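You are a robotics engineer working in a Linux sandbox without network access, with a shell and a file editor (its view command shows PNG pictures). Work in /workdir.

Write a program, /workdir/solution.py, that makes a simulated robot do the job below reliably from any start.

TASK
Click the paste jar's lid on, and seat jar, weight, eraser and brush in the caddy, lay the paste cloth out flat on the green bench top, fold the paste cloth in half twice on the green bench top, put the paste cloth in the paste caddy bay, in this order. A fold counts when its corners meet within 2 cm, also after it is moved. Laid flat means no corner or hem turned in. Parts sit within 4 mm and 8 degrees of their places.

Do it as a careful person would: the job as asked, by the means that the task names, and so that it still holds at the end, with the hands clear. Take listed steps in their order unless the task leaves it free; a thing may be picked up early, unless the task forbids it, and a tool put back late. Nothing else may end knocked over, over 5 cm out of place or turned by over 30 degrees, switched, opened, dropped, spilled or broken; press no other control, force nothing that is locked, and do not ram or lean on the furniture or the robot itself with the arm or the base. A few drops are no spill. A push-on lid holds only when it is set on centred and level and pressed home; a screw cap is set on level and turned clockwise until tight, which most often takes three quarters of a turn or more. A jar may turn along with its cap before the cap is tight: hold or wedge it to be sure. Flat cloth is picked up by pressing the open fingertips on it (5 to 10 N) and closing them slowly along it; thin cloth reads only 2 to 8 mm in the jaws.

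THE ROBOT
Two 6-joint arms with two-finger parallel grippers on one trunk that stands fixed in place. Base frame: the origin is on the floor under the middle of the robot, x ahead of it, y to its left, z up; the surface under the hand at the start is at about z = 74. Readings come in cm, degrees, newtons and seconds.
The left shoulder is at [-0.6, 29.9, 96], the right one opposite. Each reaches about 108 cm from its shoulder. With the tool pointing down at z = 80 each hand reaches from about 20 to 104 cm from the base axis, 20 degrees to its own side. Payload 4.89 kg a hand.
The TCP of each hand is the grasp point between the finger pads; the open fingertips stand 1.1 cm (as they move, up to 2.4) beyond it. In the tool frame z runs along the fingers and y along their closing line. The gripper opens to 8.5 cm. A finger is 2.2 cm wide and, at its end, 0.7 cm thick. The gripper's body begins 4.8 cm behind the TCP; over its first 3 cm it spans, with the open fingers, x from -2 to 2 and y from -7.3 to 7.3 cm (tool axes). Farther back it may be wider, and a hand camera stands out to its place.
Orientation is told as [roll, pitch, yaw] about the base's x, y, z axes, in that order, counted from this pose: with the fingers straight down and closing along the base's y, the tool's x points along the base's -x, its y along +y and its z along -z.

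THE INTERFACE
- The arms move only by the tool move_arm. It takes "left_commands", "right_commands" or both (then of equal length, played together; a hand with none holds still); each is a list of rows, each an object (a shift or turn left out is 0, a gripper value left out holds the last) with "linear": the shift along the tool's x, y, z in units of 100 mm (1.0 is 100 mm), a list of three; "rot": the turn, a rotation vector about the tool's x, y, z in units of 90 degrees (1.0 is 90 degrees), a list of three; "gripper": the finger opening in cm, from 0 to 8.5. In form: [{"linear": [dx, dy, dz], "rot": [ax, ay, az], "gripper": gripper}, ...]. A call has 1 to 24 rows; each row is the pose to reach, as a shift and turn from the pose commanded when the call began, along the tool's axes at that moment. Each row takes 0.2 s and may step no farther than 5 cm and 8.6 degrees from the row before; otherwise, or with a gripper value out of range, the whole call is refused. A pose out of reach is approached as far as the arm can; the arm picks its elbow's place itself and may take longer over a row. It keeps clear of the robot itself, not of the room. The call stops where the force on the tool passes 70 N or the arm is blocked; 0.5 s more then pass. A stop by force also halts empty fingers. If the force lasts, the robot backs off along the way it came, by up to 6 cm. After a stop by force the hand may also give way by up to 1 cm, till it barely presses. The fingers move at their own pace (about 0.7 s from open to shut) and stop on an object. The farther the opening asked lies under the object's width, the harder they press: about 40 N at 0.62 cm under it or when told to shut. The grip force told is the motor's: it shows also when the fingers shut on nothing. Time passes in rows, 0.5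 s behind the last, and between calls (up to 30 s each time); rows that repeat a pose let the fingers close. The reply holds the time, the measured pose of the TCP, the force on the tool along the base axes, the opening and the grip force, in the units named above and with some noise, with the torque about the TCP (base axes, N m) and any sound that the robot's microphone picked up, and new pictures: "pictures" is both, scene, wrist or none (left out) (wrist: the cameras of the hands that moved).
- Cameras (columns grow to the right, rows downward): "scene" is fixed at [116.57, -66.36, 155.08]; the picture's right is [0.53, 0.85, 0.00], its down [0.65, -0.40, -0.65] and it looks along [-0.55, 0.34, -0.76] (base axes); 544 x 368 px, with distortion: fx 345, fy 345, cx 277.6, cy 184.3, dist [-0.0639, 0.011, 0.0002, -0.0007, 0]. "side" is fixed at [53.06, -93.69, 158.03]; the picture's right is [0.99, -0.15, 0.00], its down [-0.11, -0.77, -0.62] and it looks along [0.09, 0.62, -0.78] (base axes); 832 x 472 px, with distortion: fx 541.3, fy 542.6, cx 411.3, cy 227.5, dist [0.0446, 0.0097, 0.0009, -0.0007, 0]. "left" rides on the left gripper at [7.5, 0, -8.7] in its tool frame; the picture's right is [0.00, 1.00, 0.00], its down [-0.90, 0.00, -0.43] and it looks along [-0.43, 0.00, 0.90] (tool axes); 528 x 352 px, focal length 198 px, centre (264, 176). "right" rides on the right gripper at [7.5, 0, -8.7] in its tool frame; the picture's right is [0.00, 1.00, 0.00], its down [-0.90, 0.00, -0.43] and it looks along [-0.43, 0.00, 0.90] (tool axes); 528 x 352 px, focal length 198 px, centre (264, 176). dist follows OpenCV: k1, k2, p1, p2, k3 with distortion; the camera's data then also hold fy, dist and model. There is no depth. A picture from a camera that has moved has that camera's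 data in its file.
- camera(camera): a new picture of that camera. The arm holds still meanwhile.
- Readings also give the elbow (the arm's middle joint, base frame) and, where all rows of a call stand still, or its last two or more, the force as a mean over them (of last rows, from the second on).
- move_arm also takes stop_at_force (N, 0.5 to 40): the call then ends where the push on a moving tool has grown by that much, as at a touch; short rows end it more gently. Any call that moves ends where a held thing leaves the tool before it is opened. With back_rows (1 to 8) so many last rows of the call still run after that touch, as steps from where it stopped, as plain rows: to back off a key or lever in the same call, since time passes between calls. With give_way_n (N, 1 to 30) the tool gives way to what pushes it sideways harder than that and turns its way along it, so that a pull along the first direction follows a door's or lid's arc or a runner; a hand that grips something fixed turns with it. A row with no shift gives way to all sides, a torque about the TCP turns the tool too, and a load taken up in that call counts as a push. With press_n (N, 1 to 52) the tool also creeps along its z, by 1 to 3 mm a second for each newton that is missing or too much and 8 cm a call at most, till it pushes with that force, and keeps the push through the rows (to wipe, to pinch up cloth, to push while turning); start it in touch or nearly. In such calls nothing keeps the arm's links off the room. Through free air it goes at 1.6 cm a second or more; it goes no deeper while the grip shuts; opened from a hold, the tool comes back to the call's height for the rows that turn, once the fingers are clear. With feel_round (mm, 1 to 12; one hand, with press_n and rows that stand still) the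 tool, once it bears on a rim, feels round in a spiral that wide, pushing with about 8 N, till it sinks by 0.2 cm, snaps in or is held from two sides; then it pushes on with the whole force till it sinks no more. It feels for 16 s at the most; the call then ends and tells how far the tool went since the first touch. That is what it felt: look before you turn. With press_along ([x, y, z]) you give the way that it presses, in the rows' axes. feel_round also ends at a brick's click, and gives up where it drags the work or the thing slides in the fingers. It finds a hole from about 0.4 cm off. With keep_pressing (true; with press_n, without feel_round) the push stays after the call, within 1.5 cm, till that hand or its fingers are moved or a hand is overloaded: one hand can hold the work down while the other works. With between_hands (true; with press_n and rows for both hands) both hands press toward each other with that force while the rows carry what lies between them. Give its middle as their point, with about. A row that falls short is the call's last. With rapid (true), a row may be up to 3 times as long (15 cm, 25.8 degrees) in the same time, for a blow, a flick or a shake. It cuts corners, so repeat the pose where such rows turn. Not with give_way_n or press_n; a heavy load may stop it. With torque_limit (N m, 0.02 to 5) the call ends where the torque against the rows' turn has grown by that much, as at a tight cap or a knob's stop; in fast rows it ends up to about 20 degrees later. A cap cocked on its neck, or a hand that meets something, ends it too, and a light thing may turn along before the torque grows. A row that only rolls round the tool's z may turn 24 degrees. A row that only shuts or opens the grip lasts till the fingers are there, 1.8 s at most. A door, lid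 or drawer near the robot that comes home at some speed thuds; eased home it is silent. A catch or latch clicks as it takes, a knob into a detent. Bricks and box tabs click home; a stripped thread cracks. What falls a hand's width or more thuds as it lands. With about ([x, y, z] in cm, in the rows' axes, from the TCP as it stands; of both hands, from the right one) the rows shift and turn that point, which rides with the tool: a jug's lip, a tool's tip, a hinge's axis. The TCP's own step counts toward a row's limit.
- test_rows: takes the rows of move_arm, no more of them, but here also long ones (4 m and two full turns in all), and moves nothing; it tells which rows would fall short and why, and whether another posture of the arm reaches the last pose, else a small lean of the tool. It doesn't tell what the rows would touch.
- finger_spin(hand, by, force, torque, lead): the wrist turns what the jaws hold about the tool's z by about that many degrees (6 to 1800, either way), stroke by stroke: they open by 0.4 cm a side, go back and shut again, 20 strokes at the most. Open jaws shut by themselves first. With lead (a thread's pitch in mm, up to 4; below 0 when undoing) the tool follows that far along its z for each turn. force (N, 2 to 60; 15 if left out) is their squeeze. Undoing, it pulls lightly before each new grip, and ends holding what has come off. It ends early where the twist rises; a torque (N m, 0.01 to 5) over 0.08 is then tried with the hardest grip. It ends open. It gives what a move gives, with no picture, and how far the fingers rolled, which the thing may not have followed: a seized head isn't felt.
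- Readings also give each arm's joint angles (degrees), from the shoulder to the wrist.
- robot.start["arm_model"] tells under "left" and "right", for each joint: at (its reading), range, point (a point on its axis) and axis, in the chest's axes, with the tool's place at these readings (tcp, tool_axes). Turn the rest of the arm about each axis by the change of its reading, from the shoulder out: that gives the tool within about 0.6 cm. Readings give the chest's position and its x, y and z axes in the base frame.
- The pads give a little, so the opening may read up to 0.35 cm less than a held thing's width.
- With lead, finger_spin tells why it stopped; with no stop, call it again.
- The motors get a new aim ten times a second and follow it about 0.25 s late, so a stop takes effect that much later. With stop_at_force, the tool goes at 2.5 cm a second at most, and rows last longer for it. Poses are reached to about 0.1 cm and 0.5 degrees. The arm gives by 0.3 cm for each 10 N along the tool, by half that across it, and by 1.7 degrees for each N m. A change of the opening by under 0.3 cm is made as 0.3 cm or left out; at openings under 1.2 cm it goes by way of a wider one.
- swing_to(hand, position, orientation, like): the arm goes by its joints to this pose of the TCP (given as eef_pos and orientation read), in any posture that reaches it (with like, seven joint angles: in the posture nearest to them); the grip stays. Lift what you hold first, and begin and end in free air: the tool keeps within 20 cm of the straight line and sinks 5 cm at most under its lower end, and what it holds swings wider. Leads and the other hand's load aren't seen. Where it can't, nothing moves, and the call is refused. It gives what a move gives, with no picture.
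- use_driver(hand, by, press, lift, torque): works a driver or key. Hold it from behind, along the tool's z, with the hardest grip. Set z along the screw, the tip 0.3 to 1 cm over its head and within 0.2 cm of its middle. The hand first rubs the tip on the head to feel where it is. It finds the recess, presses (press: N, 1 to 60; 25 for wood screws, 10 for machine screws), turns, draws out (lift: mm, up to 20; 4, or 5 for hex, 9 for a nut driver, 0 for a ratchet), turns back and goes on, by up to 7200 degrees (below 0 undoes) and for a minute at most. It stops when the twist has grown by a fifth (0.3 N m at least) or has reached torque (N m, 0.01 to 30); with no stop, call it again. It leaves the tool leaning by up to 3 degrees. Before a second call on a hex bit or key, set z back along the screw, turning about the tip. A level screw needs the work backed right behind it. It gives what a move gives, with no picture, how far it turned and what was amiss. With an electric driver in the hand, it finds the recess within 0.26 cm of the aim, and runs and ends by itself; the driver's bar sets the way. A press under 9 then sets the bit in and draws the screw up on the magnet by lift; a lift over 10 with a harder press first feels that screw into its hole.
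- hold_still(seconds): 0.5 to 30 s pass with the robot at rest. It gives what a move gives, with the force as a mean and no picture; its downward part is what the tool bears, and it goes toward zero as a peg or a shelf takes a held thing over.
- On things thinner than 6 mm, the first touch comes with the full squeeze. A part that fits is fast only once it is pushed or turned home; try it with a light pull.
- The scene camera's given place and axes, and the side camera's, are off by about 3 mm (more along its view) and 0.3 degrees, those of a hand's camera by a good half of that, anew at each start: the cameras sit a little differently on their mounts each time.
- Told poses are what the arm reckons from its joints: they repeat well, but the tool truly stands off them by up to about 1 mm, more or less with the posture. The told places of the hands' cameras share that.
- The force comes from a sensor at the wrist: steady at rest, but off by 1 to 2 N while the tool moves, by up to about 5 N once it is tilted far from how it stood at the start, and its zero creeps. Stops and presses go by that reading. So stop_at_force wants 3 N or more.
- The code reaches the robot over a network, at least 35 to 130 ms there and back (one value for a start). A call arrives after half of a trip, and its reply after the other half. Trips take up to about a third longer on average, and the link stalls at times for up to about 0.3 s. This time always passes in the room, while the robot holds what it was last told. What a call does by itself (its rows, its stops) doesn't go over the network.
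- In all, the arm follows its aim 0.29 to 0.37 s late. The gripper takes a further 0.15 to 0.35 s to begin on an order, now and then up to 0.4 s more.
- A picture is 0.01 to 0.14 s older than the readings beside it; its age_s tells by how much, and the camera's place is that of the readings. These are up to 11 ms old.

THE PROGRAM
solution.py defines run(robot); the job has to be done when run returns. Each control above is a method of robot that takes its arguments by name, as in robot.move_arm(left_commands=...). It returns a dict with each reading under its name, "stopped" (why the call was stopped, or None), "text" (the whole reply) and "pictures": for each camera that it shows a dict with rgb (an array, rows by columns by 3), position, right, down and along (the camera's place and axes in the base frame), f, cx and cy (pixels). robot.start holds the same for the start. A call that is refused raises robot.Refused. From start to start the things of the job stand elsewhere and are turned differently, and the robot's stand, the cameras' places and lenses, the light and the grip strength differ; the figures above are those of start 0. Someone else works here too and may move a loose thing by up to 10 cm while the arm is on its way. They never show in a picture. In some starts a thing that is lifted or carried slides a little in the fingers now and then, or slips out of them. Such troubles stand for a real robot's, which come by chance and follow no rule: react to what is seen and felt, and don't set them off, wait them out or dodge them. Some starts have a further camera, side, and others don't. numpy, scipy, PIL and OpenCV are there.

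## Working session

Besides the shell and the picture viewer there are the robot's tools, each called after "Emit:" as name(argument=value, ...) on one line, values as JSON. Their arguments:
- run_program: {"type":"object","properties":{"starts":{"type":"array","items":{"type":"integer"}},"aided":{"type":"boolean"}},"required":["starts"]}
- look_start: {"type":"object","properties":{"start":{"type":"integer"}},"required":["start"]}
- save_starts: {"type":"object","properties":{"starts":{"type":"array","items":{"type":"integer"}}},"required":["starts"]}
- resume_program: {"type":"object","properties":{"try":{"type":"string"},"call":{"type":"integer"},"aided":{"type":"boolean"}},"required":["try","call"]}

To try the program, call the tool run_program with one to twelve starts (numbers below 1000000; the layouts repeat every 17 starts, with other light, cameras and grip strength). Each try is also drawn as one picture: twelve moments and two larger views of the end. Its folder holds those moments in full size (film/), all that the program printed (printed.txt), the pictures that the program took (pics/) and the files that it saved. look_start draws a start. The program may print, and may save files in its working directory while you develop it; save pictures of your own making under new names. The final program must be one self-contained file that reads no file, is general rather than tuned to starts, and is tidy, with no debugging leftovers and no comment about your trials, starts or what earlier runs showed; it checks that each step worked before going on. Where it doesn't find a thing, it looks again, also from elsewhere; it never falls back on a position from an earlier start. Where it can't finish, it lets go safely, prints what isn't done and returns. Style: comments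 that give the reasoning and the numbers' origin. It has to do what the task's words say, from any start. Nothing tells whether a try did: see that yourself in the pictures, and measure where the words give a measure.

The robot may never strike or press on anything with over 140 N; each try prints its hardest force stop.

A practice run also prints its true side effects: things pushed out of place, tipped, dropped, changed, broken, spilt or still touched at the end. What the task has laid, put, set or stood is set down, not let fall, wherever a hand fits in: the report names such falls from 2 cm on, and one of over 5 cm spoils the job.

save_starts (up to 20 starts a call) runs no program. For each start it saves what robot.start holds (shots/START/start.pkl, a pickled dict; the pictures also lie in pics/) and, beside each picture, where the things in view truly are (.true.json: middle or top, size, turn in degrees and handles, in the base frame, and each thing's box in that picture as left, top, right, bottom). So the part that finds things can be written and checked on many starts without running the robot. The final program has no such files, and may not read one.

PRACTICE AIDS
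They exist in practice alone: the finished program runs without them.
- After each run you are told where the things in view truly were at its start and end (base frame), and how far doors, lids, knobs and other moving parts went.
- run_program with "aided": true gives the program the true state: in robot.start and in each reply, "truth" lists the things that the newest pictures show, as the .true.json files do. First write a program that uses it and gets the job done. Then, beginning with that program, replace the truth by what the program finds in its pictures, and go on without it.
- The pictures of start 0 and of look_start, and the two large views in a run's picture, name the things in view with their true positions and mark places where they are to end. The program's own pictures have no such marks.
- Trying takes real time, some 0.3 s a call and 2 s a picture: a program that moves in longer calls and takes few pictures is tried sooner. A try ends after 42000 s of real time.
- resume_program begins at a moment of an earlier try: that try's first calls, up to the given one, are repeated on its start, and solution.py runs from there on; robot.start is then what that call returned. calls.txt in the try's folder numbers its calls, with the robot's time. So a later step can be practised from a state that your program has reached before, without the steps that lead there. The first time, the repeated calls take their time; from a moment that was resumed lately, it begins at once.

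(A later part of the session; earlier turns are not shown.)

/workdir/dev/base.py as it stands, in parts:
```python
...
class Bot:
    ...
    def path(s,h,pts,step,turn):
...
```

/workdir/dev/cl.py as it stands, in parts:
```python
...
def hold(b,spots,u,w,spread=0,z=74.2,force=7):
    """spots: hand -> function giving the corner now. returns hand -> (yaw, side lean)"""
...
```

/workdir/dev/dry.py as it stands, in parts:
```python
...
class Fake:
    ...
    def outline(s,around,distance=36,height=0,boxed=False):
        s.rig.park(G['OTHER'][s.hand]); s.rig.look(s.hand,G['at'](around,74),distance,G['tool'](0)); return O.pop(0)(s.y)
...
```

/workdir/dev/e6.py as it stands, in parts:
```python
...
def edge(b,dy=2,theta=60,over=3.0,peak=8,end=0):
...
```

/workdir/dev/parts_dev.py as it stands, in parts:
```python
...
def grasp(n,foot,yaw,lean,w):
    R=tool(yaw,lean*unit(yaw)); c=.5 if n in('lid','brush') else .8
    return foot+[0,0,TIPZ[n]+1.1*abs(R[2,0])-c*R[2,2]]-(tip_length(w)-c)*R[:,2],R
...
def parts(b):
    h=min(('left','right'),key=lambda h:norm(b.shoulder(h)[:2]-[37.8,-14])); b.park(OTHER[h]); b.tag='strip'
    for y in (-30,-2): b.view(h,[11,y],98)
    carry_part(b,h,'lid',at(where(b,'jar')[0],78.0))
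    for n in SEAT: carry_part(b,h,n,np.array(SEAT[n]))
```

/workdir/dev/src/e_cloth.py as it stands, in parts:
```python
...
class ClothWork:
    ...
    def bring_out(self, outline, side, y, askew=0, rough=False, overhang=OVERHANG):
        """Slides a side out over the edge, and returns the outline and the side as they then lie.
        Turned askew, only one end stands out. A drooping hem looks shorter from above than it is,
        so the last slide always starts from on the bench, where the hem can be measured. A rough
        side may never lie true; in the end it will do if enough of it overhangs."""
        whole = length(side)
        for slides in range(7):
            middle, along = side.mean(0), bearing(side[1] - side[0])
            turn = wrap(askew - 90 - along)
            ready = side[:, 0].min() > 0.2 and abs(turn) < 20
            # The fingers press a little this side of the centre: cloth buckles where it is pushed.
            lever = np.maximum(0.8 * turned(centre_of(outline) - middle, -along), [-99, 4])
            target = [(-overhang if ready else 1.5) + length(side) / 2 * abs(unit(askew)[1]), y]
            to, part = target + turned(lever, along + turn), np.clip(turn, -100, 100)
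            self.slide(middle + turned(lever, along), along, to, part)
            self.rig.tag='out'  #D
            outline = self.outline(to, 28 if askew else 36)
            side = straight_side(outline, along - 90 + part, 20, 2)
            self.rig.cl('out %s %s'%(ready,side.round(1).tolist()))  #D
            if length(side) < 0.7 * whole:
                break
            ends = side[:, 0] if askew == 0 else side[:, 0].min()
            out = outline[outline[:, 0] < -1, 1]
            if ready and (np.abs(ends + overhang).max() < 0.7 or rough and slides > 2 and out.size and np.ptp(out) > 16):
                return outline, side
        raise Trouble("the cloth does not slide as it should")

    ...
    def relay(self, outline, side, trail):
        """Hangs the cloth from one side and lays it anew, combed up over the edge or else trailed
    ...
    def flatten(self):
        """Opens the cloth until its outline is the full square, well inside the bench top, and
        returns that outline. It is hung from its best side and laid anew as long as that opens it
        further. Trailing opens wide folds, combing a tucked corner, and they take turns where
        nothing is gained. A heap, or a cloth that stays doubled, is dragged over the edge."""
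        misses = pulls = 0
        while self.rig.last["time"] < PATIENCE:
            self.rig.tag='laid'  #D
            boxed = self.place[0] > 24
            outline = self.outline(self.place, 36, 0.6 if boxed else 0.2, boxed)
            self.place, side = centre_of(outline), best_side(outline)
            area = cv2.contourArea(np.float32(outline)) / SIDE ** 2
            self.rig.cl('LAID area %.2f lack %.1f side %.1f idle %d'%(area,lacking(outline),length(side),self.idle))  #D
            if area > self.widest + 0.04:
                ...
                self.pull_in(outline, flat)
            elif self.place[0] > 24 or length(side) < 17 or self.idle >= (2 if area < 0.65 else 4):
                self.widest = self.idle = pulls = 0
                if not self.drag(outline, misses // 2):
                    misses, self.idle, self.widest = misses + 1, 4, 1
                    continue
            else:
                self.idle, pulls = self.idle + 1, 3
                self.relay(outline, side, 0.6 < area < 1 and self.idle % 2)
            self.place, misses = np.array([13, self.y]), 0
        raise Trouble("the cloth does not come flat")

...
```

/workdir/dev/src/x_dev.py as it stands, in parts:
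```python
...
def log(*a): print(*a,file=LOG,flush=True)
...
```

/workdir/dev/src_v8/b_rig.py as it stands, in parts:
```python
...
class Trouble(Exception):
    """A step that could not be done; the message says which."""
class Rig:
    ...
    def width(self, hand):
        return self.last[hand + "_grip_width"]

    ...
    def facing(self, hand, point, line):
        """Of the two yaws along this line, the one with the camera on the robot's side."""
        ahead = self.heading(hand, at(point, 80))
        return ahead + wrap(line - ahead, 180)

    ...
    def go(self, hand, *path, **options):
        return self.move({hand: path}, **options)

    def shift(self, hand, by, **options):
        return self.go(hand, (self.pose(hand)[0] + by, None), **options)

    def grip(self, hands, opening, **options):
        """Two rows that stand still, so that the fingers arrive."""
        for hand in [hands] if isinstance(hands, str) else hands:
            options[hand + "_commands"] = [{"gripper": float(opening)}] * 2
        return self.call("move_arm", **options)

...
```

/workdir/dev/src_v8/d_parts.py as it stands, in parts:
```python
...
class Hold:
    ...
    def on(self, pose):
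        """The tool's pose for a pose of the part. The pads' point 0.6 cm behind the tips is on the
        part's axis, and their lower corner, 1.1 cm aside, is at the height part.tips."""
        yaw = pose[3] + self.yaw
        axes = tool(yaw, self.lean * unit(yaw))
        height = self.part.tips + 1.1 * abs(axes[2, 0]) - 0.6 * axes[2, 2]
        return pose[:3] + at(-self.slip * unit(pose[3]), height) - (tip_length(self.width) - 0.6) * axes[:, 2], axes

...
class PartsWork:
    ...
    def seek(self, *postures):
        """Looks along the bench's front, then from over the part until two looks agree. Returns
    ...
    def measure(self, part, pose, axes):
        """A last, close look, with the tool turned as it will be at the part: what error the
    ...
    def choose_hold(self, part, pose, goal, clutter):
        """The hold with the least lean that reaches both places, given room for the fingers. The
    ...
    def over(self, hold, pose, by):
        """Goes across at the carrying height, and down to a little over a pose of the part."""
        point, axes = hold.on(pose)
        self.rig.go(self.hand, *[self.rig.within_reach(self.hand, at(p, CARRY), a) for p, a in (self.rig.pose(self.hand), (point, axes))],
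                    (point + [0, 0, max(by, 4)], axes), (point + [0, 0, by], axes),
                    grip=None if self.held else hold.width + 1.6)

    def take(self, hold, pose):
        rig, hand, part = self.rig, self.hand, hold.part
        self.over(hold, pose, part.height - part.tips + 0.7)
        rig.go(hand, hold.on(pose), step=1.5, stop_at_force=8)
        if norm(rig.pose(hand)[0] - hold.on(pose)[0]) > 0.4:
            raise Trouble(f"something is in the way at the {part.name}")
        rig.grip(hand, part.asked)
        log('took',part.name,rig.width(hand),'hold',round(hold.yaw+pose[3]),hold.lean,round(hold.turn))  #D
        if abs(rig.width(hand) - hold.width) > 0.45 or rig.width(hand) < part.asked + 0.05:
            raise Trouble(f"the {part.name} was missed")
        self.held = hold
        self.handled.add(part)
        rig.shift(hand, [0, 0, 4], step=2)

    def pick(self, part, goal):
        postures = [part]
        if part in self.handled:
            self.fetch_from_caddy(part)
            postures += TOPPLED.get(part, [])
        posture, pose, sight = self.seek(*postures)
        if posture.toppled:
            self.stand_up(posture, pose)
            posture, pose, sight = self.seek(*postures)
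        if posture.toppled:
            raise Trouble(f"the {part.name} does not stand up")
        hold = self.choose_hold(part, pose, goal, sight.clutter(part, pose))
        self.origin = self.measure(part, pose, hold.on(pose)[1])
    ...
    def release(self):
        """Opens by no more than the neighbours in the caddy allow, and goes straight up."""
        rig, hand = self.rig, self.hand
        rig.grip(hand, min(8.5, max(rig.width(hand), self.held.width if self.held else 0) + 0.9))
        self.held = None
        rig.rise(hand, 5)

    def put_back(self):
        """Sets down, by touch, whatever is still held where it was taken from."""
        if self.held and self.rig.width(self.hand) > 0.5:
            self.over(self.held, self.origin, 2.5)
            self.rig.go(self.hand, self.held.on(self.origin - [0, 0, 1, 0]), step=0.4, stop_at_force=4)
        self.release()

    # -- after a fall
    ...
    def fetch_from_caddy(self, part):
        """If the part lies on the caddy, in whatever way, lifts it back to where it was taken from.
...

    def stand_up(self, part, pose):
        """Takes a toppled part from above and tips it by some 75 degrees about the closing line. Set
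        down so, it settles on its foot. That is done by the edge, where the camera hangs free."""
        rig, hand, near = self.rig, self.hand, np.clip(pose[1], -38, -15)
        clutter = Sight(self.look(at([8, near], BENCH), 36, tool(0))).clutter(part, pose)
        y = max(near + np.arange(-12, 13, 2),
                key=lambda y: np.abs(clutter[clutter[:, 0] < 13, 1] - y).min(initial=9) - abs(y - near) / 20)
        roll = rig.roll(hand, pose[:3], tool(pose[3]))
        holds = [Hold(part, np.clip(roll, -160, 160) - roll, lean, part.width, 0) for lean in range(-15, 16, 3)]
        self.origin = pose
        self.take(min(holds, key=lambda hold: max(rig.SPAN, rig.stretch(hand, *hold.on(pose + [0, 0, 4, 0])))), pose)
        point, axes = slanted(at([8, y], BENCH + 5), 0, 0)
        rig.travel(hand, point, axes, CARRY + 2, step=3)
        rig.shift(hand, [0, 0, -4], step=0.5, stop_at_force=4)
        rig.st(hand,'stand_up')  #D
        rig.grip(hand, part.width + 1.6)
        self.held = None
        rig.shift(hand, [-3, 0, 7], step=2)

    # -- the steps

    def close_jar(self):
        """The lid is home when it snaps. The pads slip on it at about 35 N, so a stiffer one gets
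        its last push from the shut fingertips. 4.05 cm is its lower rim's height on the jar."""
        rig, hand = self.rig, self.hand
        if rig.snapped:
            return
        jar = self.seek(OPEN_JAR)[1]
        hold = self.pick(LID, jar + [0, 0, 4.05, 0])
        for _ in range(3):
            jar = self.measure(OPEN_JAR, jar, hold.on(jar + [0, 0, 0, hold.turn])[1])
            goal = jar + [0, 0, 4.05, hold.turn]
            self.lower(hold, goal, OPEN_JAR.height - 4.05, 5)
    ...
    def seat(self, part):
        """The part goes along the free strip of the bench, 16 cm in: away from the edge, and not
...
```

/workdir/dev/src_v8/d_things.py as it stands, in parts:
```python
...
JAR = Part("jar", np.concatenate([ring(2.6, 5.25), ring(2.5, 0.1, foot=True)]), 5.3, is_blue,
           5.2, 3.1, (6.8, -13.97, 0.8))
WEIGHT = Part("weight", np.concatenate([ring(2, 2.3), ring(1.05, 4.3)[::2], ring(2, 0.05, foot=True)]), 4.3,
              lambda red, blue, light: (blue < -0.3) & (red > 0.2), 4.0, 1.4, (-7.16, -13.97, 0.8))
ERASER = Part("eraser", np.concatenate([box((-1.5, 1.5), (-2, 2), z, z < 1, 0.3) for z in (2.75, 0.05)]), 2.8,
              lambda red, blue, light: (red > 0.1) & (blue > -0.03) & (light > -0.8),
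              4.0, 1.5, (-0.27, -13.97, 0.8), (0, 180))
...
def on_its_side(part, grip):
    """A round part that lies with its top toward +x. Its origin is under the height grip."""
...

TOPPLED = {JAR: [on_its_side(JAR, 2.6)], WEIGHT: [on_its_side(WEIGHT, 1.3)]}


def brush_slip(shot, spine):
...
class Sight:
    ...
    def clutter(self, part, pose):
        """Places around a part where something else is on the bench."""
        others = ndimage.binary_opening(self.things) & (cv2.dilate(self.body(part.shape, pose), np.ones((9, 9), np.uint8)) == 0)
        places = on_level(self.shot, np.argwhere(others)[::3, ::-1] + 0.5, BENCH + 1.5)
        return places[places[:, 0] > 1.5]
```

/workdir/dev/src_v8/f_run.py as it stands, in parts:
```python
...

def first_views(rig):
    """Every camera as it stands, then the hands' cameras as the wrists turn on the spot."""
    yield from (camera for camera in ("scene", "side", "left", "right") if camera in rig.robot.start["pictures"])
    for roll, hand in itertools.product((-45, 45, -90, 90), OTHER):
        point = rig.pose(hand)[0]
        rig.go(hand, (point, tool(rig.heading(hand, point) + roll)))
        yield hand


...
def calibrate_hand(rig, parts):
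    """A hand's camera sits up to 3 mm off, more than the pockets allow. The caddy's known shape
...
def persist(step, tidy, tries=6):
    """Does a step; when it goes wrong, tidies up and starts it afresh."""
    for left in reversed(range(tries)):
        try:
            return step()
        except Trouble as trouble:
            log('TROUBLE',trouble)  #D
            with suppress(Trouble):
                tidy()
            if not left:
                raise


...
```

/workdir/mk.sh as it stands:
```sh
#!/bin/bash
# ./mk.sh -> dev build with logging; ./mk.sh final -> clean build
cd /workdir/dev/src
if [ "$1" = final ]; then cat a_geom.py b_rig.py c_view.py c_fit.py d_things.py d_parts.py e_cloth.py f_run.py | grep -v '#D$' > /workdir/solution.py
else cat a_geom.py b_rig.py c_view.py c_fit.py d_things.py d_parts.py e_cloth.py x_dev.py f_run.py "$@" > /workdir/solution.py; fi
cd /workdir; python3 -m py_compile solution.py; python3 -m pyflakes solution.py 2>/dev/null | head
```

```bash
cd /workdir && grep '^LAID\|^out\|^bite\|^TROUBLE\|^far\|^comb\|^  level\|^pinch' runs/036_start457/log.txt | tail -62 | cut -c1-190
```

```text
  level [-0.03 -0.05  1.19] [-0.1  0.1] turn -2
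out False [[1.3, -20.0], [0.5, -45.9]] | [[0.4 -45.7 0.1] [26.0 -45.3 0.4] [25.2 -19.6 0.5] [2.5 -21.2 1.2]] 0.97 1.7
  level [ 0.09 -0.11  1.21] [0.2 0.2] turn 2
out True [[-1.6, -20.1], [-0.8, -46.3]] | [[-1.2 -45.9 -1.2] [23.9 -45.7 0.4] [24.2 -20.2 0.5] [-0.5 -21.2 1.1]] 0.99 1.1
  level [ 0.01 -0.08  1.2 ] [ 0.  -0.1] turn -2
out False [[1.3, -19.9], [0.2, -46.0]] | [[0.3 -45.7 0.1] [25.9 -45.7 0.4] [25.8 -20.0 0.5] [2.4 -21.2 1.2]] 0.98 1.4
  level [0.05 0.02 1.2 ] [ 0.1 -0. ] turn 3
out True [[-1.7, -20.2], [-0.7, -46.2]] | [[-1.1 -45.9 -1.1] [24.0 -45.5 0.4] [24.0 -19.9 0.5] [-0.7 -21.2 1.0]] 1.0 1.0
bite [('r', 0, [-5.0, -1.0, 5.0], 0.2), ('l', 0.0, [0.0, 1.0, 1.0], 0.16)]
comb 24
LAID area 0.95 lack 1.3 side 25.9 idle 1 | [[23.3 -46.0 1.9] [3.3 -48.0 0.1] [1.3 -22.3 0.1] [20.7 -21.7 1.2]] 0.89 1.9
  level [ 0.08 -0.06  1.22] [0.2 0. ] turn -5
out True [[-1.8, -20.1], [-1.3, -46.1]] | [[18.5 -45.6 2.0] [-1.4 -46.0 -0.8] [-1.2 -20.2 -0.9] [17.9 -21.2 1.2]] 0.87 2.0
bite [('r', 0, [-3.0, -1.0, 3.0], 0.16), ('l', 0.0, [1.0, 2.0, 0.0], 0.16)]
comb 24
LAID area 1.08 lack -0.3 side 25.8 idle 2 | [[1.5 -45.9 0.7] [26.9 -45.7 0.4] [26.7 -20.0 0.3] [1.2 -20.6 0.5]] 0.99 0.7
  level [ 0.07 -0.02  1.21] [ 0.3 -0.1] turn -1
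LAID area 1.09 lack -0.2 side 25.4 idle 2 | [[2.4 -45.8 0.7] [27.8 -45.8 0.4] [27.8 -20.0 0.3] [2.2 -20.6 0.5]] 0.99 0.7
  level [ 0.08 -0.07  1.22] [-0.1  0.2] turn 0
out True [[-1.4, -20.3], [-0.9, -46.1]] | [[-1.3 -45.7 -0.4] [24.3 -45.8 0.4] [24.3 -20.2 0.3] [-1.2 -20.6 0.0]] 0.99 0.6
  level [0.13 0.02 1.19] [ 0.1 -0.2] turn -1
out False [[1.2, -20.2], [0.7, -46.0]] | [[1.2 -45.6 0.7] [26.3 -45.9 0.4] [26.8 -20.3 0.3] [1.5 -20.5 0.5]] 0.99 0.7
  level [ 0.05 -0.09  1.2 ] [-0.1  0.2] turn 1
out True [[-1.4, -20.0], [-0.9, -46.0]] | [[-1.2 -45.6 -0.7] [24.1 -45.7 0.4] [24.3 -20.1 0.3] [-1.3 -20.4 -0.1]] 0.99 0.6
  level [ 0.02 -0.07  1.21] [-0.1  0.2] turn -1
out False [[1.0, -20.3], [0.8, -46.1]] | [[1.0 -45.6 0.8] [26.2 -45.9 0.4] [26.5 -20.3 0.3] [1.4 -20.6 0.5]] 0.99 0.8
  level [-0.05 -0.06  1.21] [ 0.2 -0.2] turn 1
out True [[-1.5, -20.2], [-0.8, -46.1]] | [[-1.2 -45.6 -0.8] [24.1 -45.8 0.4] [24.3 -20.2 0.3] [-1.3 -20.5 -0.2]] 0.99 0.6
  level [ 0.16 -0.12  1.21] [ 0.3 -0.1] turn -2
out False [[1.0, -20.1], [0.7, -45.9]] | [[0.8 -45.5 0.8] [26.0 -46.1 0.4] [26.7 -20.5 0.3] [1.4 -20.4 0.5]] 0.99 0.8
  level [-0.   -0.02  1.21] [-0.1  0.2] turn 1
out True [[-1.5, -20.0], [-0.8, -46.0]] | [[-1.3 -45.5 -1.0] [23.7 -46.0 0.4] [24.2 -20.4 0.3] [-1.3 -20.4 -0.2]] 0.99 0.6
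TROUBLE the cloth does not slide as it should
LAID area 1.01 lack 0.6 side 25.6 idle 0 | [[-1.3 -45.5 -1.0] [23.7 -46.0 0.4] [24.2 -20.4 0.3] [-1.3 -20.4 -0.2]] 0.99 0.6
  level [-0.04 -0.03  1.19] [ 0.1 -0.2] turn 1
out False [[-0.2, -20.1], [-0.4, -45.9]] | [[-0.1 -45.6 0.7] [25.1 -45.9 0.4] [25.5 -20.2 0.3] [0.1 -20.5 0.5]] 1.0 0.7
  level [0.1  0.   1.19] [ 0.2 -0. ] turn 0
out False [[1.4, -20.3], [1.2, -45.9]] | [[1.7 -45.6 0.8] [26.8 -45.8 0.4] [27.1 -20.1 0.3] [1.8 -20.5 0.5]] 0.99 0.8
  level [-0.03 -0.09  1.22] [0.  0.2] turn 0
out True [[-1.4, -20.0], [-1.0, -46.0]] | [[-1.2 -45.5 -0.7] [24.1 -45.7 0.4] [24.3 -20.1 0.3] [-1.3 -20.4 -0.1]] 0.99 0.6
  level [ 0.17 -0.15  1.18] [-0.1  0.1] turn -1
out False [[1.0, -20.3], [0.7, -46.1]] | [[1.0 -45.6 0.8] [26.2 -46.1 0.4] [26.7 -20.4 0.3] [1.4 -20.5 0.5]] 0.99 0.8
  level [-0.01 -0.1   1.21] [0.2 0.2] turn 1
out True [[-1.5, -20.1], [-0.9, -46.1]] | [[-1.2 -45.6 -0.9] [23.9 -45.9 0.4] [24.3 -20.4 0.3] [-1.3 -20.4 -0.1]] 0.99 0.6
bite [('r', 0, [-6.0, -1.0, 7.0], 0.2), ('l', 0.0, [2.0, 2.0, 3.0], 0.16)]
comb 24
LAID area 0.95 lack 1.4 side 25.9 idle 1 | [[24.0 -46.6 1.0] [3.6 -48.0 0.1] [1.5 -22.3 0.1] [21.1 -21.5 1.3]] 0.89 1.8
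  level [ 0.05 -0.06  1.22] [-0.1  0.1] turn -5
out True [[-1.7, -20.1], [-1.3, -46.1]] | [[18.9 -46.2 1.0] [-1.4 -46.0 -0.8] [-1.2 -20.2 -1.0] [18.0 -21.1 1.3]] 0.88 1.8
bite [('r', 0, [-2.0, -1.0, 3.0], 0.2), ('l', 0.0, [1.0, 1.0, 3.0], 0.2)]
comb 24
LAID area 1.08 lack 0.0 side 25.8 idle 2 | [[3.1 -45.1 0.1] [28.8 -45.1 0.2] [27.4 -19.9 2.9] [3.6 -19.5 0.5]] 0.99 2.9
  level [ 0.11 -0.09  1.22] [ 0.1 -0. ] turn 1
out True [[-1.4, -20.1], [-0.8, -46.1]] | [[-0.8 -45.9 -1.2] [24.2 -45.6 0.2] [24.0 -20.2 0.9] [-1.4 -20.4 -0.2]] 0.98 0.9
  level [ 0.1  -0.02  1.2 ] [0.3 0. ] turn -1
out False [[1.0, -20.2], [0.8, -46.0]] | [[0.6 -45.9 0.1] [26.1 -45.9 0.2] [26.4 -20.5 0.9] [1.3 -20.5 0.5]] 0.99 0.9
  level [ 0.11 -0.    1.22] [ 0.1 -0. ] turn 0
out True [[-1.6, -20.2], [-0.5, -46.4]] | [[-0.8 -46.1 -1.4] [23.9 -46.0 0.2] [24.0 -20.6 0.9] [-1.4 -20.5 -0.3]] 0.99 0.9
  level [ 0.09 -0.04  1.19] [0.2 0. ] turn -2
out False [[1.1, -20.1], [-0.3, -45.9]] | [[-0.0 -45.7 0.1] [25.5 -46.6 0.2] [26.6 -21.1 0.9] [1.4 -20.4 0.5]] 1.0 0.9
  level [ 0.11 -0.07  1.2 ] [0.2 0.1] turn 3
out False [[1.7, -20.1], [1.3, -45.9]] | [[1.6 -45.7 0.2] [26.9 -45.9 0.2] [27.4 -20.3 0.9] [1.9 -20.3 0.5]] 1.0 0.9
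```

```bash
cd /workdir && python3 - <<'E'
import sys; sys.path.insert(0,'dev'); from ed import *
sub('e_cloth',[
("self.relay(outline, side, 0.6 < area < 1 and self.idle % 2)","self.relay(outline, side, 0.72 < area < 1 and self.idle % 2)"),
("""further. Trailing opens wide folds, combing a tucked corner, and they take turns where
        nothing is gained. A heap, or a cloth that stays doubled, is dragged over the edge.\"\"\"""",
"""further. Trailing opens wide folds, combing a tucked corner, and they take turns where
        nothing is gained. With over a quarter hidden it may hang short, and is only combed. A heap,
        or a cloth that stays doubled, is dragged over the edge.\"\"\""""),
("""so the last slide always starts from on the bench, where the hem can be measured. A rough
        side may never lie true; in the end it will do if enough of it overhangs.\"\"\"""",
"""so the last slide always starts from on the bench, where the hem can be measured. A limp
        hem droops every time and a rough side never lies true, so less will do at a second go.\"\"\""""),
("""            out = outline[outline[:, 0] < -1, 1]
            if ready and (np.abs(ends + overhang).max() < 0.7 or rough and slides > 2 and out.size and np.ptp(out) > 16):
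""","""            off, out = np.abs(ends + overhang).max(), outline[outline[:, 0] < -1, 1]
            if ready and (off < 0.7 or slides > 2 and (off < 1.05 or rough and out.size and np.ptp(out) > 16)):
"""),
])
sub('d_parts',[
("""        \"\"\"Sets down, by touch, whatever is still held where it was taken from.\"\"\"
        if self.held and self.rig.width(self.hand) > 0.5:
            self.over(self.held, self.origin, 2.5)
            self.rig.go(self.hand, self.held.on(self.origin - [0, 0, 1, 0]), step=0.4, stop_at_force=4)
        self.release()
""","""        \"\"\"Sets down, by touch, whatever is still held where it was taken from. Jaws that have
        only just lost a part are given the time to shut.\"\"\"
        rig, hand = self.rig, self.hand
        if self.held:
            rig.grip(hand, self.held.part.asked)
            if rig.width(hand) > self.held.width - 0.45:
                self.over(self.held, self.origin, 2.5)
                rig.go(hand, self.held.on(self.origin - [0, 0, 1, 0]), step=0.4, stop_at_force=4)
        self.release()
""")])
E
grep -n "held thing\|left the tool" runs/03[2-6]*/log.txt | cut -c1-170 | head -30; grep -n -A8 "left the tool" runs/036_start460/log.txt | cut -c1-170 | head -40
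```

```text
runs/032_start421/log.txt:81:  STOP 433.6 stopped in row 2 (right hand): the held thing left the tool; the commanded pose is now the measured 
runs/032_start421/log.txt:82:TROUBLE stopped in row 2 (right hand): the held thing left the tool
runs/032_start423/log.txt:22:  STOP 138.6 stopped in row 4 (left hand): the held thing left the tool; the commanded pose is now the measured o
runs/032_start423/log.txt:23:TROUBLE stopped in row 4 (left hand): the held thing left the tool
runs/032_start424/log.txt:88:  STOP 482.9 stopped in row 2 (right hand): the held thing left the tool; the commanded pose is now the measured 
runs/032_start424/log.txt:89:TROUBLE stopped in row 2 (right hand): the held thing left the tool
runs/032_start425/log.txt:41:  STOP 271.4 stopped in row 2 (right hand): the held thing left the tool; the commanded pose is now the measured 
runs/032_start425/log.txt:42:TROUBLE stopped in row 2 (right hand): the held thing left the tool
runs/032_start431/log.txt:6:  STOP 53.3 stopped in row 8 (right hand): the held thing left the tool; the commanded pose is now the measured 
runs/032_start431/log.txt:8:TROUBLE stopped in row 8 (right hand): the held thing left the tool
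runs/032_start431/log.txt:25:  STOP 169.6 stopped in row 2 (right hand): the held thing left the tool; the commanded pose is now the measured 
runs/032_start431/log.txt:26:TROUBLE stopped in row 2 (right hand): the held thing left the tool
runs/033_start434/log.txt:68:  STOP 430.3 stopped in row 1 (right hand): the held thing left the tool; the commanded pose is now the measured 
runs/033_start436/log.txt:74:  STOP 538.9 stopped in row 1 (left hand): the held thing left the tool; the commanded pose is now the measured o
runs/033_start439/log.txt:13:  STOP 77.7 stopped in row 5 (right hand): the held thing left the tool; the commanded pose is now the measured 
runs/033_start439/log.txt:14:TROUBLE stopped in row 5 (right hand): the held thing left the tool
runs/033_start439/log.txt:21:  STOP 142.9 stopped in row 4 (right hand): the held thing left the tool; the commanded pose is now the measured 
runs/033_start439/log.txt:22:TROUBLE stopped in row 4 (right hand): the held thing left the tool
runs/033_start442/log.txt:44:  STOP 278.8 stopped in row 1 (right hand): the held thing left the tool; the commanded pose is now the measured 
runs/033_start442/log.txt:122:  STOP 826.6 stopped in row 1 (right hand): the held thing left the tool; the commanded pose is now the measured 
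runs/034_start444/log.txt:34:  STOP 196.3 stopped in row 2 (left hand): the held thing left the tool; the commanded pose is now the measured o
runs/034_start444/log.txt:35:TROUBLE stopped in row 2 (left hand): the held thing left the tool
runs/034_start444/log.txt:37:  STOP 216.7 stopped in row 14 (left hand): the held thing left the tool; the commanded pose is now the measured 
runs/034_start444/log.txt:39:TROUBLE stopped in row 14 (left hand): the held thing left the tool
runs/034_start449/log.txt:18:  STOP 119.5 stopped in row 5 (right hand): the held thing left the tool; the commanded pose is now the measured 
runs/034_start449/log.txt:20:TROUBLE stopped in row 5 (right hand): the held thing left the tool
runs/034_start449/log.txt:29:  STOP 183.7 stopped in row 9 (right hand): the held thing left the tool; the commanded pose is now the measured 
runs/034_start449/log.txt:31:TROUBLE stopped in row 9 (right hand): the held thing left the tool
runs/034_start453/log.txt:18:  STOP 105.1 stopped in row 8 (left hand): the held thing left the tool; the commanded pose is now the measured o
runs/034_start453/log.txt:20:TROUBLE stopped in row 8 (left hand): the held thing left the tool
18:  STOP 98.5 stopped in row 2 (left hand): the held thing left the tool; the commanded pose is now the measured o
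19:TROUBLE stopped in row 2 (left hand): the held thing left the tool
20-  STOP 100.5 stopped in row 6 (left hand): the force on the tool passed its limit at 70 N (the readings are from 
21-postures [0.94, 0.68] [ -9.54 -24.93] z74.0 tilt0
22-saw weight q0.95 [0.01 0.05] 
23-TROUBLE something is in the way at the weight
24-postures [0.96, 0.68] [ -9.54 -24.93] z74.0 tilt0
25-saw weight q0.96 [ 0.02 -0.  ] 
26-took weight 4.0 hold 345 0 -357
27-saw caddy q0.94 [-0.06 -0.01] 0.1
```

```bash
cd /workdir && python3 - <<'E'
import sys; sys.path.insert(0,'dev'); from ed import *
sub('d_parts',[("if rig.width(hand) > self.held.width - 0.45:","if rig.width(hand) > max(0.5, self.held.part.asked + 0.05):")])
E
./mk.sh && timeout 550 python3 dev/dry.py 0 10 11 7 2>&1 | tail -30 | cut -c1-200
```

```text
0 [-84.  -0.] [-25. -60.] time 440 calls 312 pics 66
   | bite [('r', -35, [0.0, 0.0, 0.0], 0.36), ('l', -35, [0.0, 0.0, 0.0], 0.36)] | comb 20.0 | bite [('r', -35, [0.0, 0.0, 0.0], 0.36), ('l', -35, [0.0, 0.0, 0.0], 0.36)] | comb 20.0 | bite [('r', -40
   out right short -14.8 [-4.0, -45.0, 87.0] 
   out left gap -7.7 [-6.0, -44.0, 86.0] ('w3', 'upper')
10 [-52.  -9.] [-52. -93.] time 435 calls 380 pics 66
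   | bite [('r', 0, [0.0, 0.0, 0.0], 0.36), ('l', 0.0, [0.0, 0.0, 0.0], 0.36)] | comb 24 | bite [('r', 0, [0.0, 0.0, 0.0], 0.36), ('l', 0.0, [0.0, 0.0, 0.0], 0.36)] | comb 24 | bite [('r', 0, [0.0, 0.
11 [-58.  -4.] [-57. -88.] time 436 calls 381 pics 66
   | bite [('r', 0, [0.0, 0.0, 0.0], 0.36), ('l', 0.0, [0.0, 0.0, 0.0], 0.36)] | comb 24 | bite [('r', 0, [0.0, 0.0, 0.0], 0.36), ('l', 0.0, [0.0, 0.0, 0.0], 0.36)] | comb 24 | bite [('r', 0, [0.0, 0.
   close_eraser left wall 17.4 [16.0, 9.0, 87.0] 
7 [-83. -16.] [-24. -76.] time 445 calls 320 pics 66
   | bite [('r', 0, [0.0, 0.0, 0.0], 0.36), ('l', 0.0, [0.0, 0.0, 0.0], 0.36)] | comb 24 | bite [('r', 0, [0.0, 0.0, 0.0], 0.36), ('l', 0.0, [0.0, 0.0, 0.0], 0.36)] | comb 24 | bite [('r', 0, [0.0, 0.
```

```bash
cd /workdir && for r in 032 033 034 036; do for d in runs/${r}_start*; do echo -n "${d: -3}:"; grep '^FOLD2' $d/log.txt | tail -1 | sed 's/.*| \([0-9.]*\) .*/\1/' | tr '\n' '/'; grep '^BAY' $d/log.txt | tail -1 | sed 's/.*| \([0-9.]*\) .*/\1/' | tr '\n' ' '; done; echo; done; grep -h 'took eraser' runs/03[2-6]*/log.txt | awk '{print $3}' | sort | uniq -c; cat dev/e_pocket.py; ls runs/036_start460 | grep -v pkl
```

```text
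420:1.5/1.6 421:1.0/422:0.7/0.8 423:0.5/0.8 424:0.5/1.1 425:1.7/1.1 426:0.5/0.9 427:0.7/0.8 428:0.7/0.8 429:1.1/0.9 430:0.5/1.4 431:1.4/1.1 
432:0.5/0.8 433:0.9/1.2 434:0.5/1.3 435:2.0/1.5 436:1.0/1.0 437:0.8/0.5 438:1.1/1.2 439:440:441:1.1/1.0 442:443:2.2/2.5 
444:0.9/1.0 445:0.7/0.6 446:1.5/447:1.0/0.8 448:0.8/1.1 449:0.8/0.7 450:1.1/0.6 451:0.7/0.9 452:0.9/0.7 453:1.6/1.1 454:0.7/0.6 455:0.9/1.3 
456:1.3/1.3 457:458:1.0/1.7 459:1.1/0.8 460:0.9/1.1 461:0.6/1.4 462:0.9/0.6 463:0.8/0.8 464:0.8/1.1 465:466:0.6/0.7 467:1.4/0.9 
      3 0.0
      2 2.88
      3 2.89
      1 3.78
      1 3.79
      2 3.8
      2 3.81
      1 3.82
      2 3.83
     25 3.84
      6 3.85
      3 3.87
      4 3.88
      2 3.89
_seat=PartsWork.seat
def seat2(s,part):
    _seat(s,part)
    if part is not BRUSH and startno()%2: log('POCKET',s.in_pocket(part))
PartsWork.seat=seat2
calls.txt
film
film.png
log.txt
pics
printed.txt
solution.py
```

```bash
cd /workdir && sed -n 28,50p runs/034_start444/log.txt | cut -c1-170; grep -h -B1 -A3 'stand_up' runs/03[1-6]*/log.txt | cut -c1-150 | head -40
```

```text
TROUBLE the eraser did not go into its place
saw eraser q0.78 [0.04 0.02] 0.3
took eraser 3.84 hold 310 0 180
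saw caddy q0.80 [0.07 0.01] -0.1
  down 1.39 [0.1 1.5 5.8] [-0.03 -0.03] z74.8 tilt0
  touch 1.38 [-1.3  0.   6.6] [0.6 1.5] [-0.03 -0.03] z74.8 tilt0
  STOP 196.3 stopped in row 2 (left hand): the held thing left the tool; the commanded pose is now the measured o
TROUBLE stopped in row 2 (left hand): the held thing left the tool
fetch [ 31.7 -14.8] t 213.3 left [ 31.7 -14.8  78.5] -60 [-0.  0.] F [0.5, -0.1, 0.0] w 4.4
  STOP 216.7 stopped in row 14 (left hand): the held thing left the tool; the commanded pose is now the measured 
  NOTE 216.7 heard: thud, thud
TROUBLE stopped in row 14 (left hand): the held thing left the tool
saw eraser q0.87 [0.04 0.05] 0.7
took eraser 3.84 hold 13 0 0
saw caddy q0.81 [0.08 0.  ] -0.2
  down 0.02 [-0.4 -0.4  1.5] [0.07 0.07] z74.8 tilt90
SET eraser [0.07 0.07] z74.8 tilt90
saw brush q0.79 [ 0.13 -0.06] 0.6
took brush 1.48 hold -104 0 0
slip -0.0
saw caddy q0.73 [0.1  0.02] -0.1
  down -0.0 [-0.3  0.6  0.9] [0.1 0. ] z76.2 tilt7
SET brush [0.1 0. ] z76.2 tilt0
took weight 4.1 hold 130 0 0
stand_up t 220.1 right [  6.  -37.4  76.6] 0 [60.  0.] F [-0.5, 0.7, -3.2] w 3.96
postures [0.74, 0.82] [-17.28 -22.7 ] z72.3 tilt114
TROUBLE the weight does not stand up
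postures [0.73, 0.8] [-17.28 -22.7 ] z72.3 tilt114
took weight 4.18 hold 0 0 0
stand_up t 259.4 right [  6.  -36.5  76.8] 0 [60.  0.] F [0.2, -0.3, -3.9] w 3.96
postures [0.76, 0.8] [-17.35 -23.97] z72.5 tilt114
TROUBLE the weight does not stand up
postures [0.73, 0.81] [-17.35 -23.97] z72.5 tilt114
took weight 3.92 hold 350 0 0
stand_up t 299.7 right [  6.  -37.4  76.5] 0 [60. -0.] F [-0.4, -0.1, -3.6] w 3.92
postures [0.75, 0.84] [-17.15 -22.99] z72.3 tilt114
TROUBLE the weight does not stand up
GAVE UP the weight does not stand up
--
took weight 3.97 hold 270 0 0
stand_up t 200.7 right [ 6.  -8.  76.8] 0 [60. -0.] F [1.9, 0.8, -4.0] w 3.97
postures [0.93, 0.69] [-19.22   5.41] z74.0 tilt0
saw weight q0.95 [-0.03  0.07] 
took weight 4.0 hold 60 0 -8
--
took weight 4.08 hold 290 0 0
stand_up t 246.3 right [ 6.1 -8.  77. ] 0 [60.  0.] F [0.1, -0.1, -1.3] w 3.96
postures [0.92, 0.72] [-19.78   5.41] z74.0 tilt0
saw weight q0.91 [0.05 0.05] 
took weight 3.96 hold 15 0 31
--
took jar 5.01 hold 320 0 0
stand_up t 164.1 left [ 5.9 -8.  78. ] 0 [60. -0.] F [-0.2, -0.7, -0.1] w 5.01
postures [0.62, 0.52] [-32.1    5.67] z73.5 tilt26
postures [0.64, 0.51] [-32.1    5.67] z73.5 tilt26
saw jar q0.55 [ 0.94 -0.17] 
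--
took weight 4.03 hold 120 0 0
stand_up t 267.8 left [  6.  -25.   77.6] 0 [60.  0.] F [1.4, 0.3, 3.3] w 2.13
postures [0.94, 0.68] [-20.24 -11.23] z74.0 tilt0
saw weight q0.93 [-0.06 -0.01] 
took weight 3.95 hold 0 0 -4
--
```

```bash
cd /workdir && python3 - <<'E'
import sys; sys.path.insert(0,'dev'); from ed import *
sub('d_things',[
("""TOPPLED = {JAR: [on_its_side(JAR, 2.6)], WEIGHT: [on_its_side(WEIGHT, 1.3)]}
""","""TOPPLED = {JAR: [on_its_side(JAR, 2.6)], WEIGHT: [on_its_side(WEIGHT, 1.3)]}
TOPPLED_ERASER = replace(ERASER, height=3.0, toppled=True)
"""),
])
sub('d_parts',[
("""    def take(self, hold, pose):
        rig, hand, part = self.rig, self.hand, hold.part
""","""    def grasp(self, hold, pose):
        rig, hand, part = self.rig, self.hand, hold.part
"""),
("""            raise Trouble(f"the {part.name} was missed")
        self.held = hold
        self.handled.add(part)
        rig.shift(hand, [0, 0, 4], step=2)

    def pick(self, part, goal):
        postures = [part]
        if part in self.handled:
            self.fetch_from_caddy(part)
            postures += TOPPLED.get(part, [])
        posture, pose, sight = self.seek(*postures)
        if posture.toppled:
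            self.stand_up(posture, pose)
            posture, pose, sight = self.seek(*postures)
        if posture.toppled:
            raise Trouble(f"the {part.name} does not stand up")
        hold""","""            raise Trouble(f"the {part.name} was missed")

    def take(self, hold, pose):
        self.grasp(hold, pose)
        self.held = hold
        self.handled.add(hold.part)
        self.rig.shift(self.hand, [0, 0, 4], step=2)

    def pick(self, part, goal):
        _, pose, sight = self.recover(part) if part in self.handled else self.seek(part)
        hold"""),
("""    def stand_up(self, part, pose):""","""    def eraser_on_its_side(self, pose, clutter):
        \"\"\"Its depth of 3 cm and its height of 2.8 look alike, so the jaws feel which of them lies
        across. The pads give by 0.1 to 0.2 cm.\"\"\"
        across = pose + [0, 0, 0, 90]
        self.grasp(self.choose_hold(replace(ERASER, width=3.0), across, across, clutter), across)
        width = self.rig.width(self.hand)
        self.release()
        return width < 2.74

    def stand_up(self, part, pose):"""),
("""        rig.shift(hand, [-3, 0, 7], step=2)

""","""        rig.shift(hand, [-3, 0, 7], step=2)

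    def recover(self, part):
        \"\"\"Like seek, for a part that may have fallen: it ends upright on the bench.\"\"\"
        self.fetch_from_caddy(part)
        for _ in range(3):
            posture, pose, sight = self.seek(part, *TOPPLED.get(part, []))
            if part is ERASER and self.eraser_on_its_side(pose, sight.clutter(part, pose)):
                posture, pose[3] = TOPPLED_ERASER, self.rig.facing(self.hand, pose, pose[3])
            if not posture.toppled:
                return posture, pose, sight
            self.stand_up(posture, pose)
        raise Trouble(f"the {part.name} does not stand up")

"""),
])
sub('f_run',[
("""        except Trouble as trouble:
            log('TROUBLE',trouble)  #D
            with suppress(Trouble):
                tidy()""","""        except FAULTS as trouble:
            log('TROUBLE',trouble)  #D
            with suppress(*FAULTS):
                tidy()"""),
("""    except Trouble as trouble:
        log('ABORT',trouble)  #D
        print(f"Stopped, as {trouble}. Not""","""    except FAULTS as trouble:
        log('ABORT',trouble)  #D
        print(f"Stopped: {trouble}. Not"""),
("""def first_views(rig):""","""# The others are what numpy and OpenCV raise when a picture shows too little to measure.
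FAULTS = (Trouble, ValueError, IndexError, cv2.error)


def first_views(rig):"""),
])
E
sed -i 's/        except FAULTS as trouble:\n            log/X/' dev/src/f_run.py
sed -n 1,12p dev/src/f_run.py; grep -n "FAULTS" dev/src/f_run.py
cat > dev/e_eraser.py <<'E'
def work(rig,parts,to_do):
    calibrate_hand(rig,parts)
    def roll():
        _,pose,sight=parts.seek(ERASER)
        log('SIDE?',parts.eraser_on_its_side(pose,sight.clutter(ERASER,pose)))
        pose[3]=rig.facing(parts.hand,pose,pose[3])
        parts.stand_up(ERASER,pose)
    persist(roll,parts.put_back)
    persist(lambda: parts.seat(ERASER),parts.put_back)
E
./mk.sh ../e_eraser.py
```

```text
# ---------------------------------------------------------------- the job

# The others are what numpy and OpenCV raise when a picture shows too little to measure.
FAULTS = (Trouble, ValueError, IndexError, cv2.error)


def first_views(rig):
    """Every camera as it stands, then the hands' cameras as the wrists turn on the spot."""
    yield from (camera for camera in ("scene", "side", "left", "right") if camera in rig.robot.start["pictures"])
    for roll, hand in itertools.product((-45, 45, -90, 90), OTHER):
        point = rig.pose(hand)[0]
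        rig.go(hand, (point, tool(rig.heading(hand, point) + roll)))
4:FAULTS = (Trouble, ValueError, IndexError, cv2.error)
54:        except FAULTS as trouble:
56:            with suppress(*FAULTS):
99:    except FAULTS as trouble:
```

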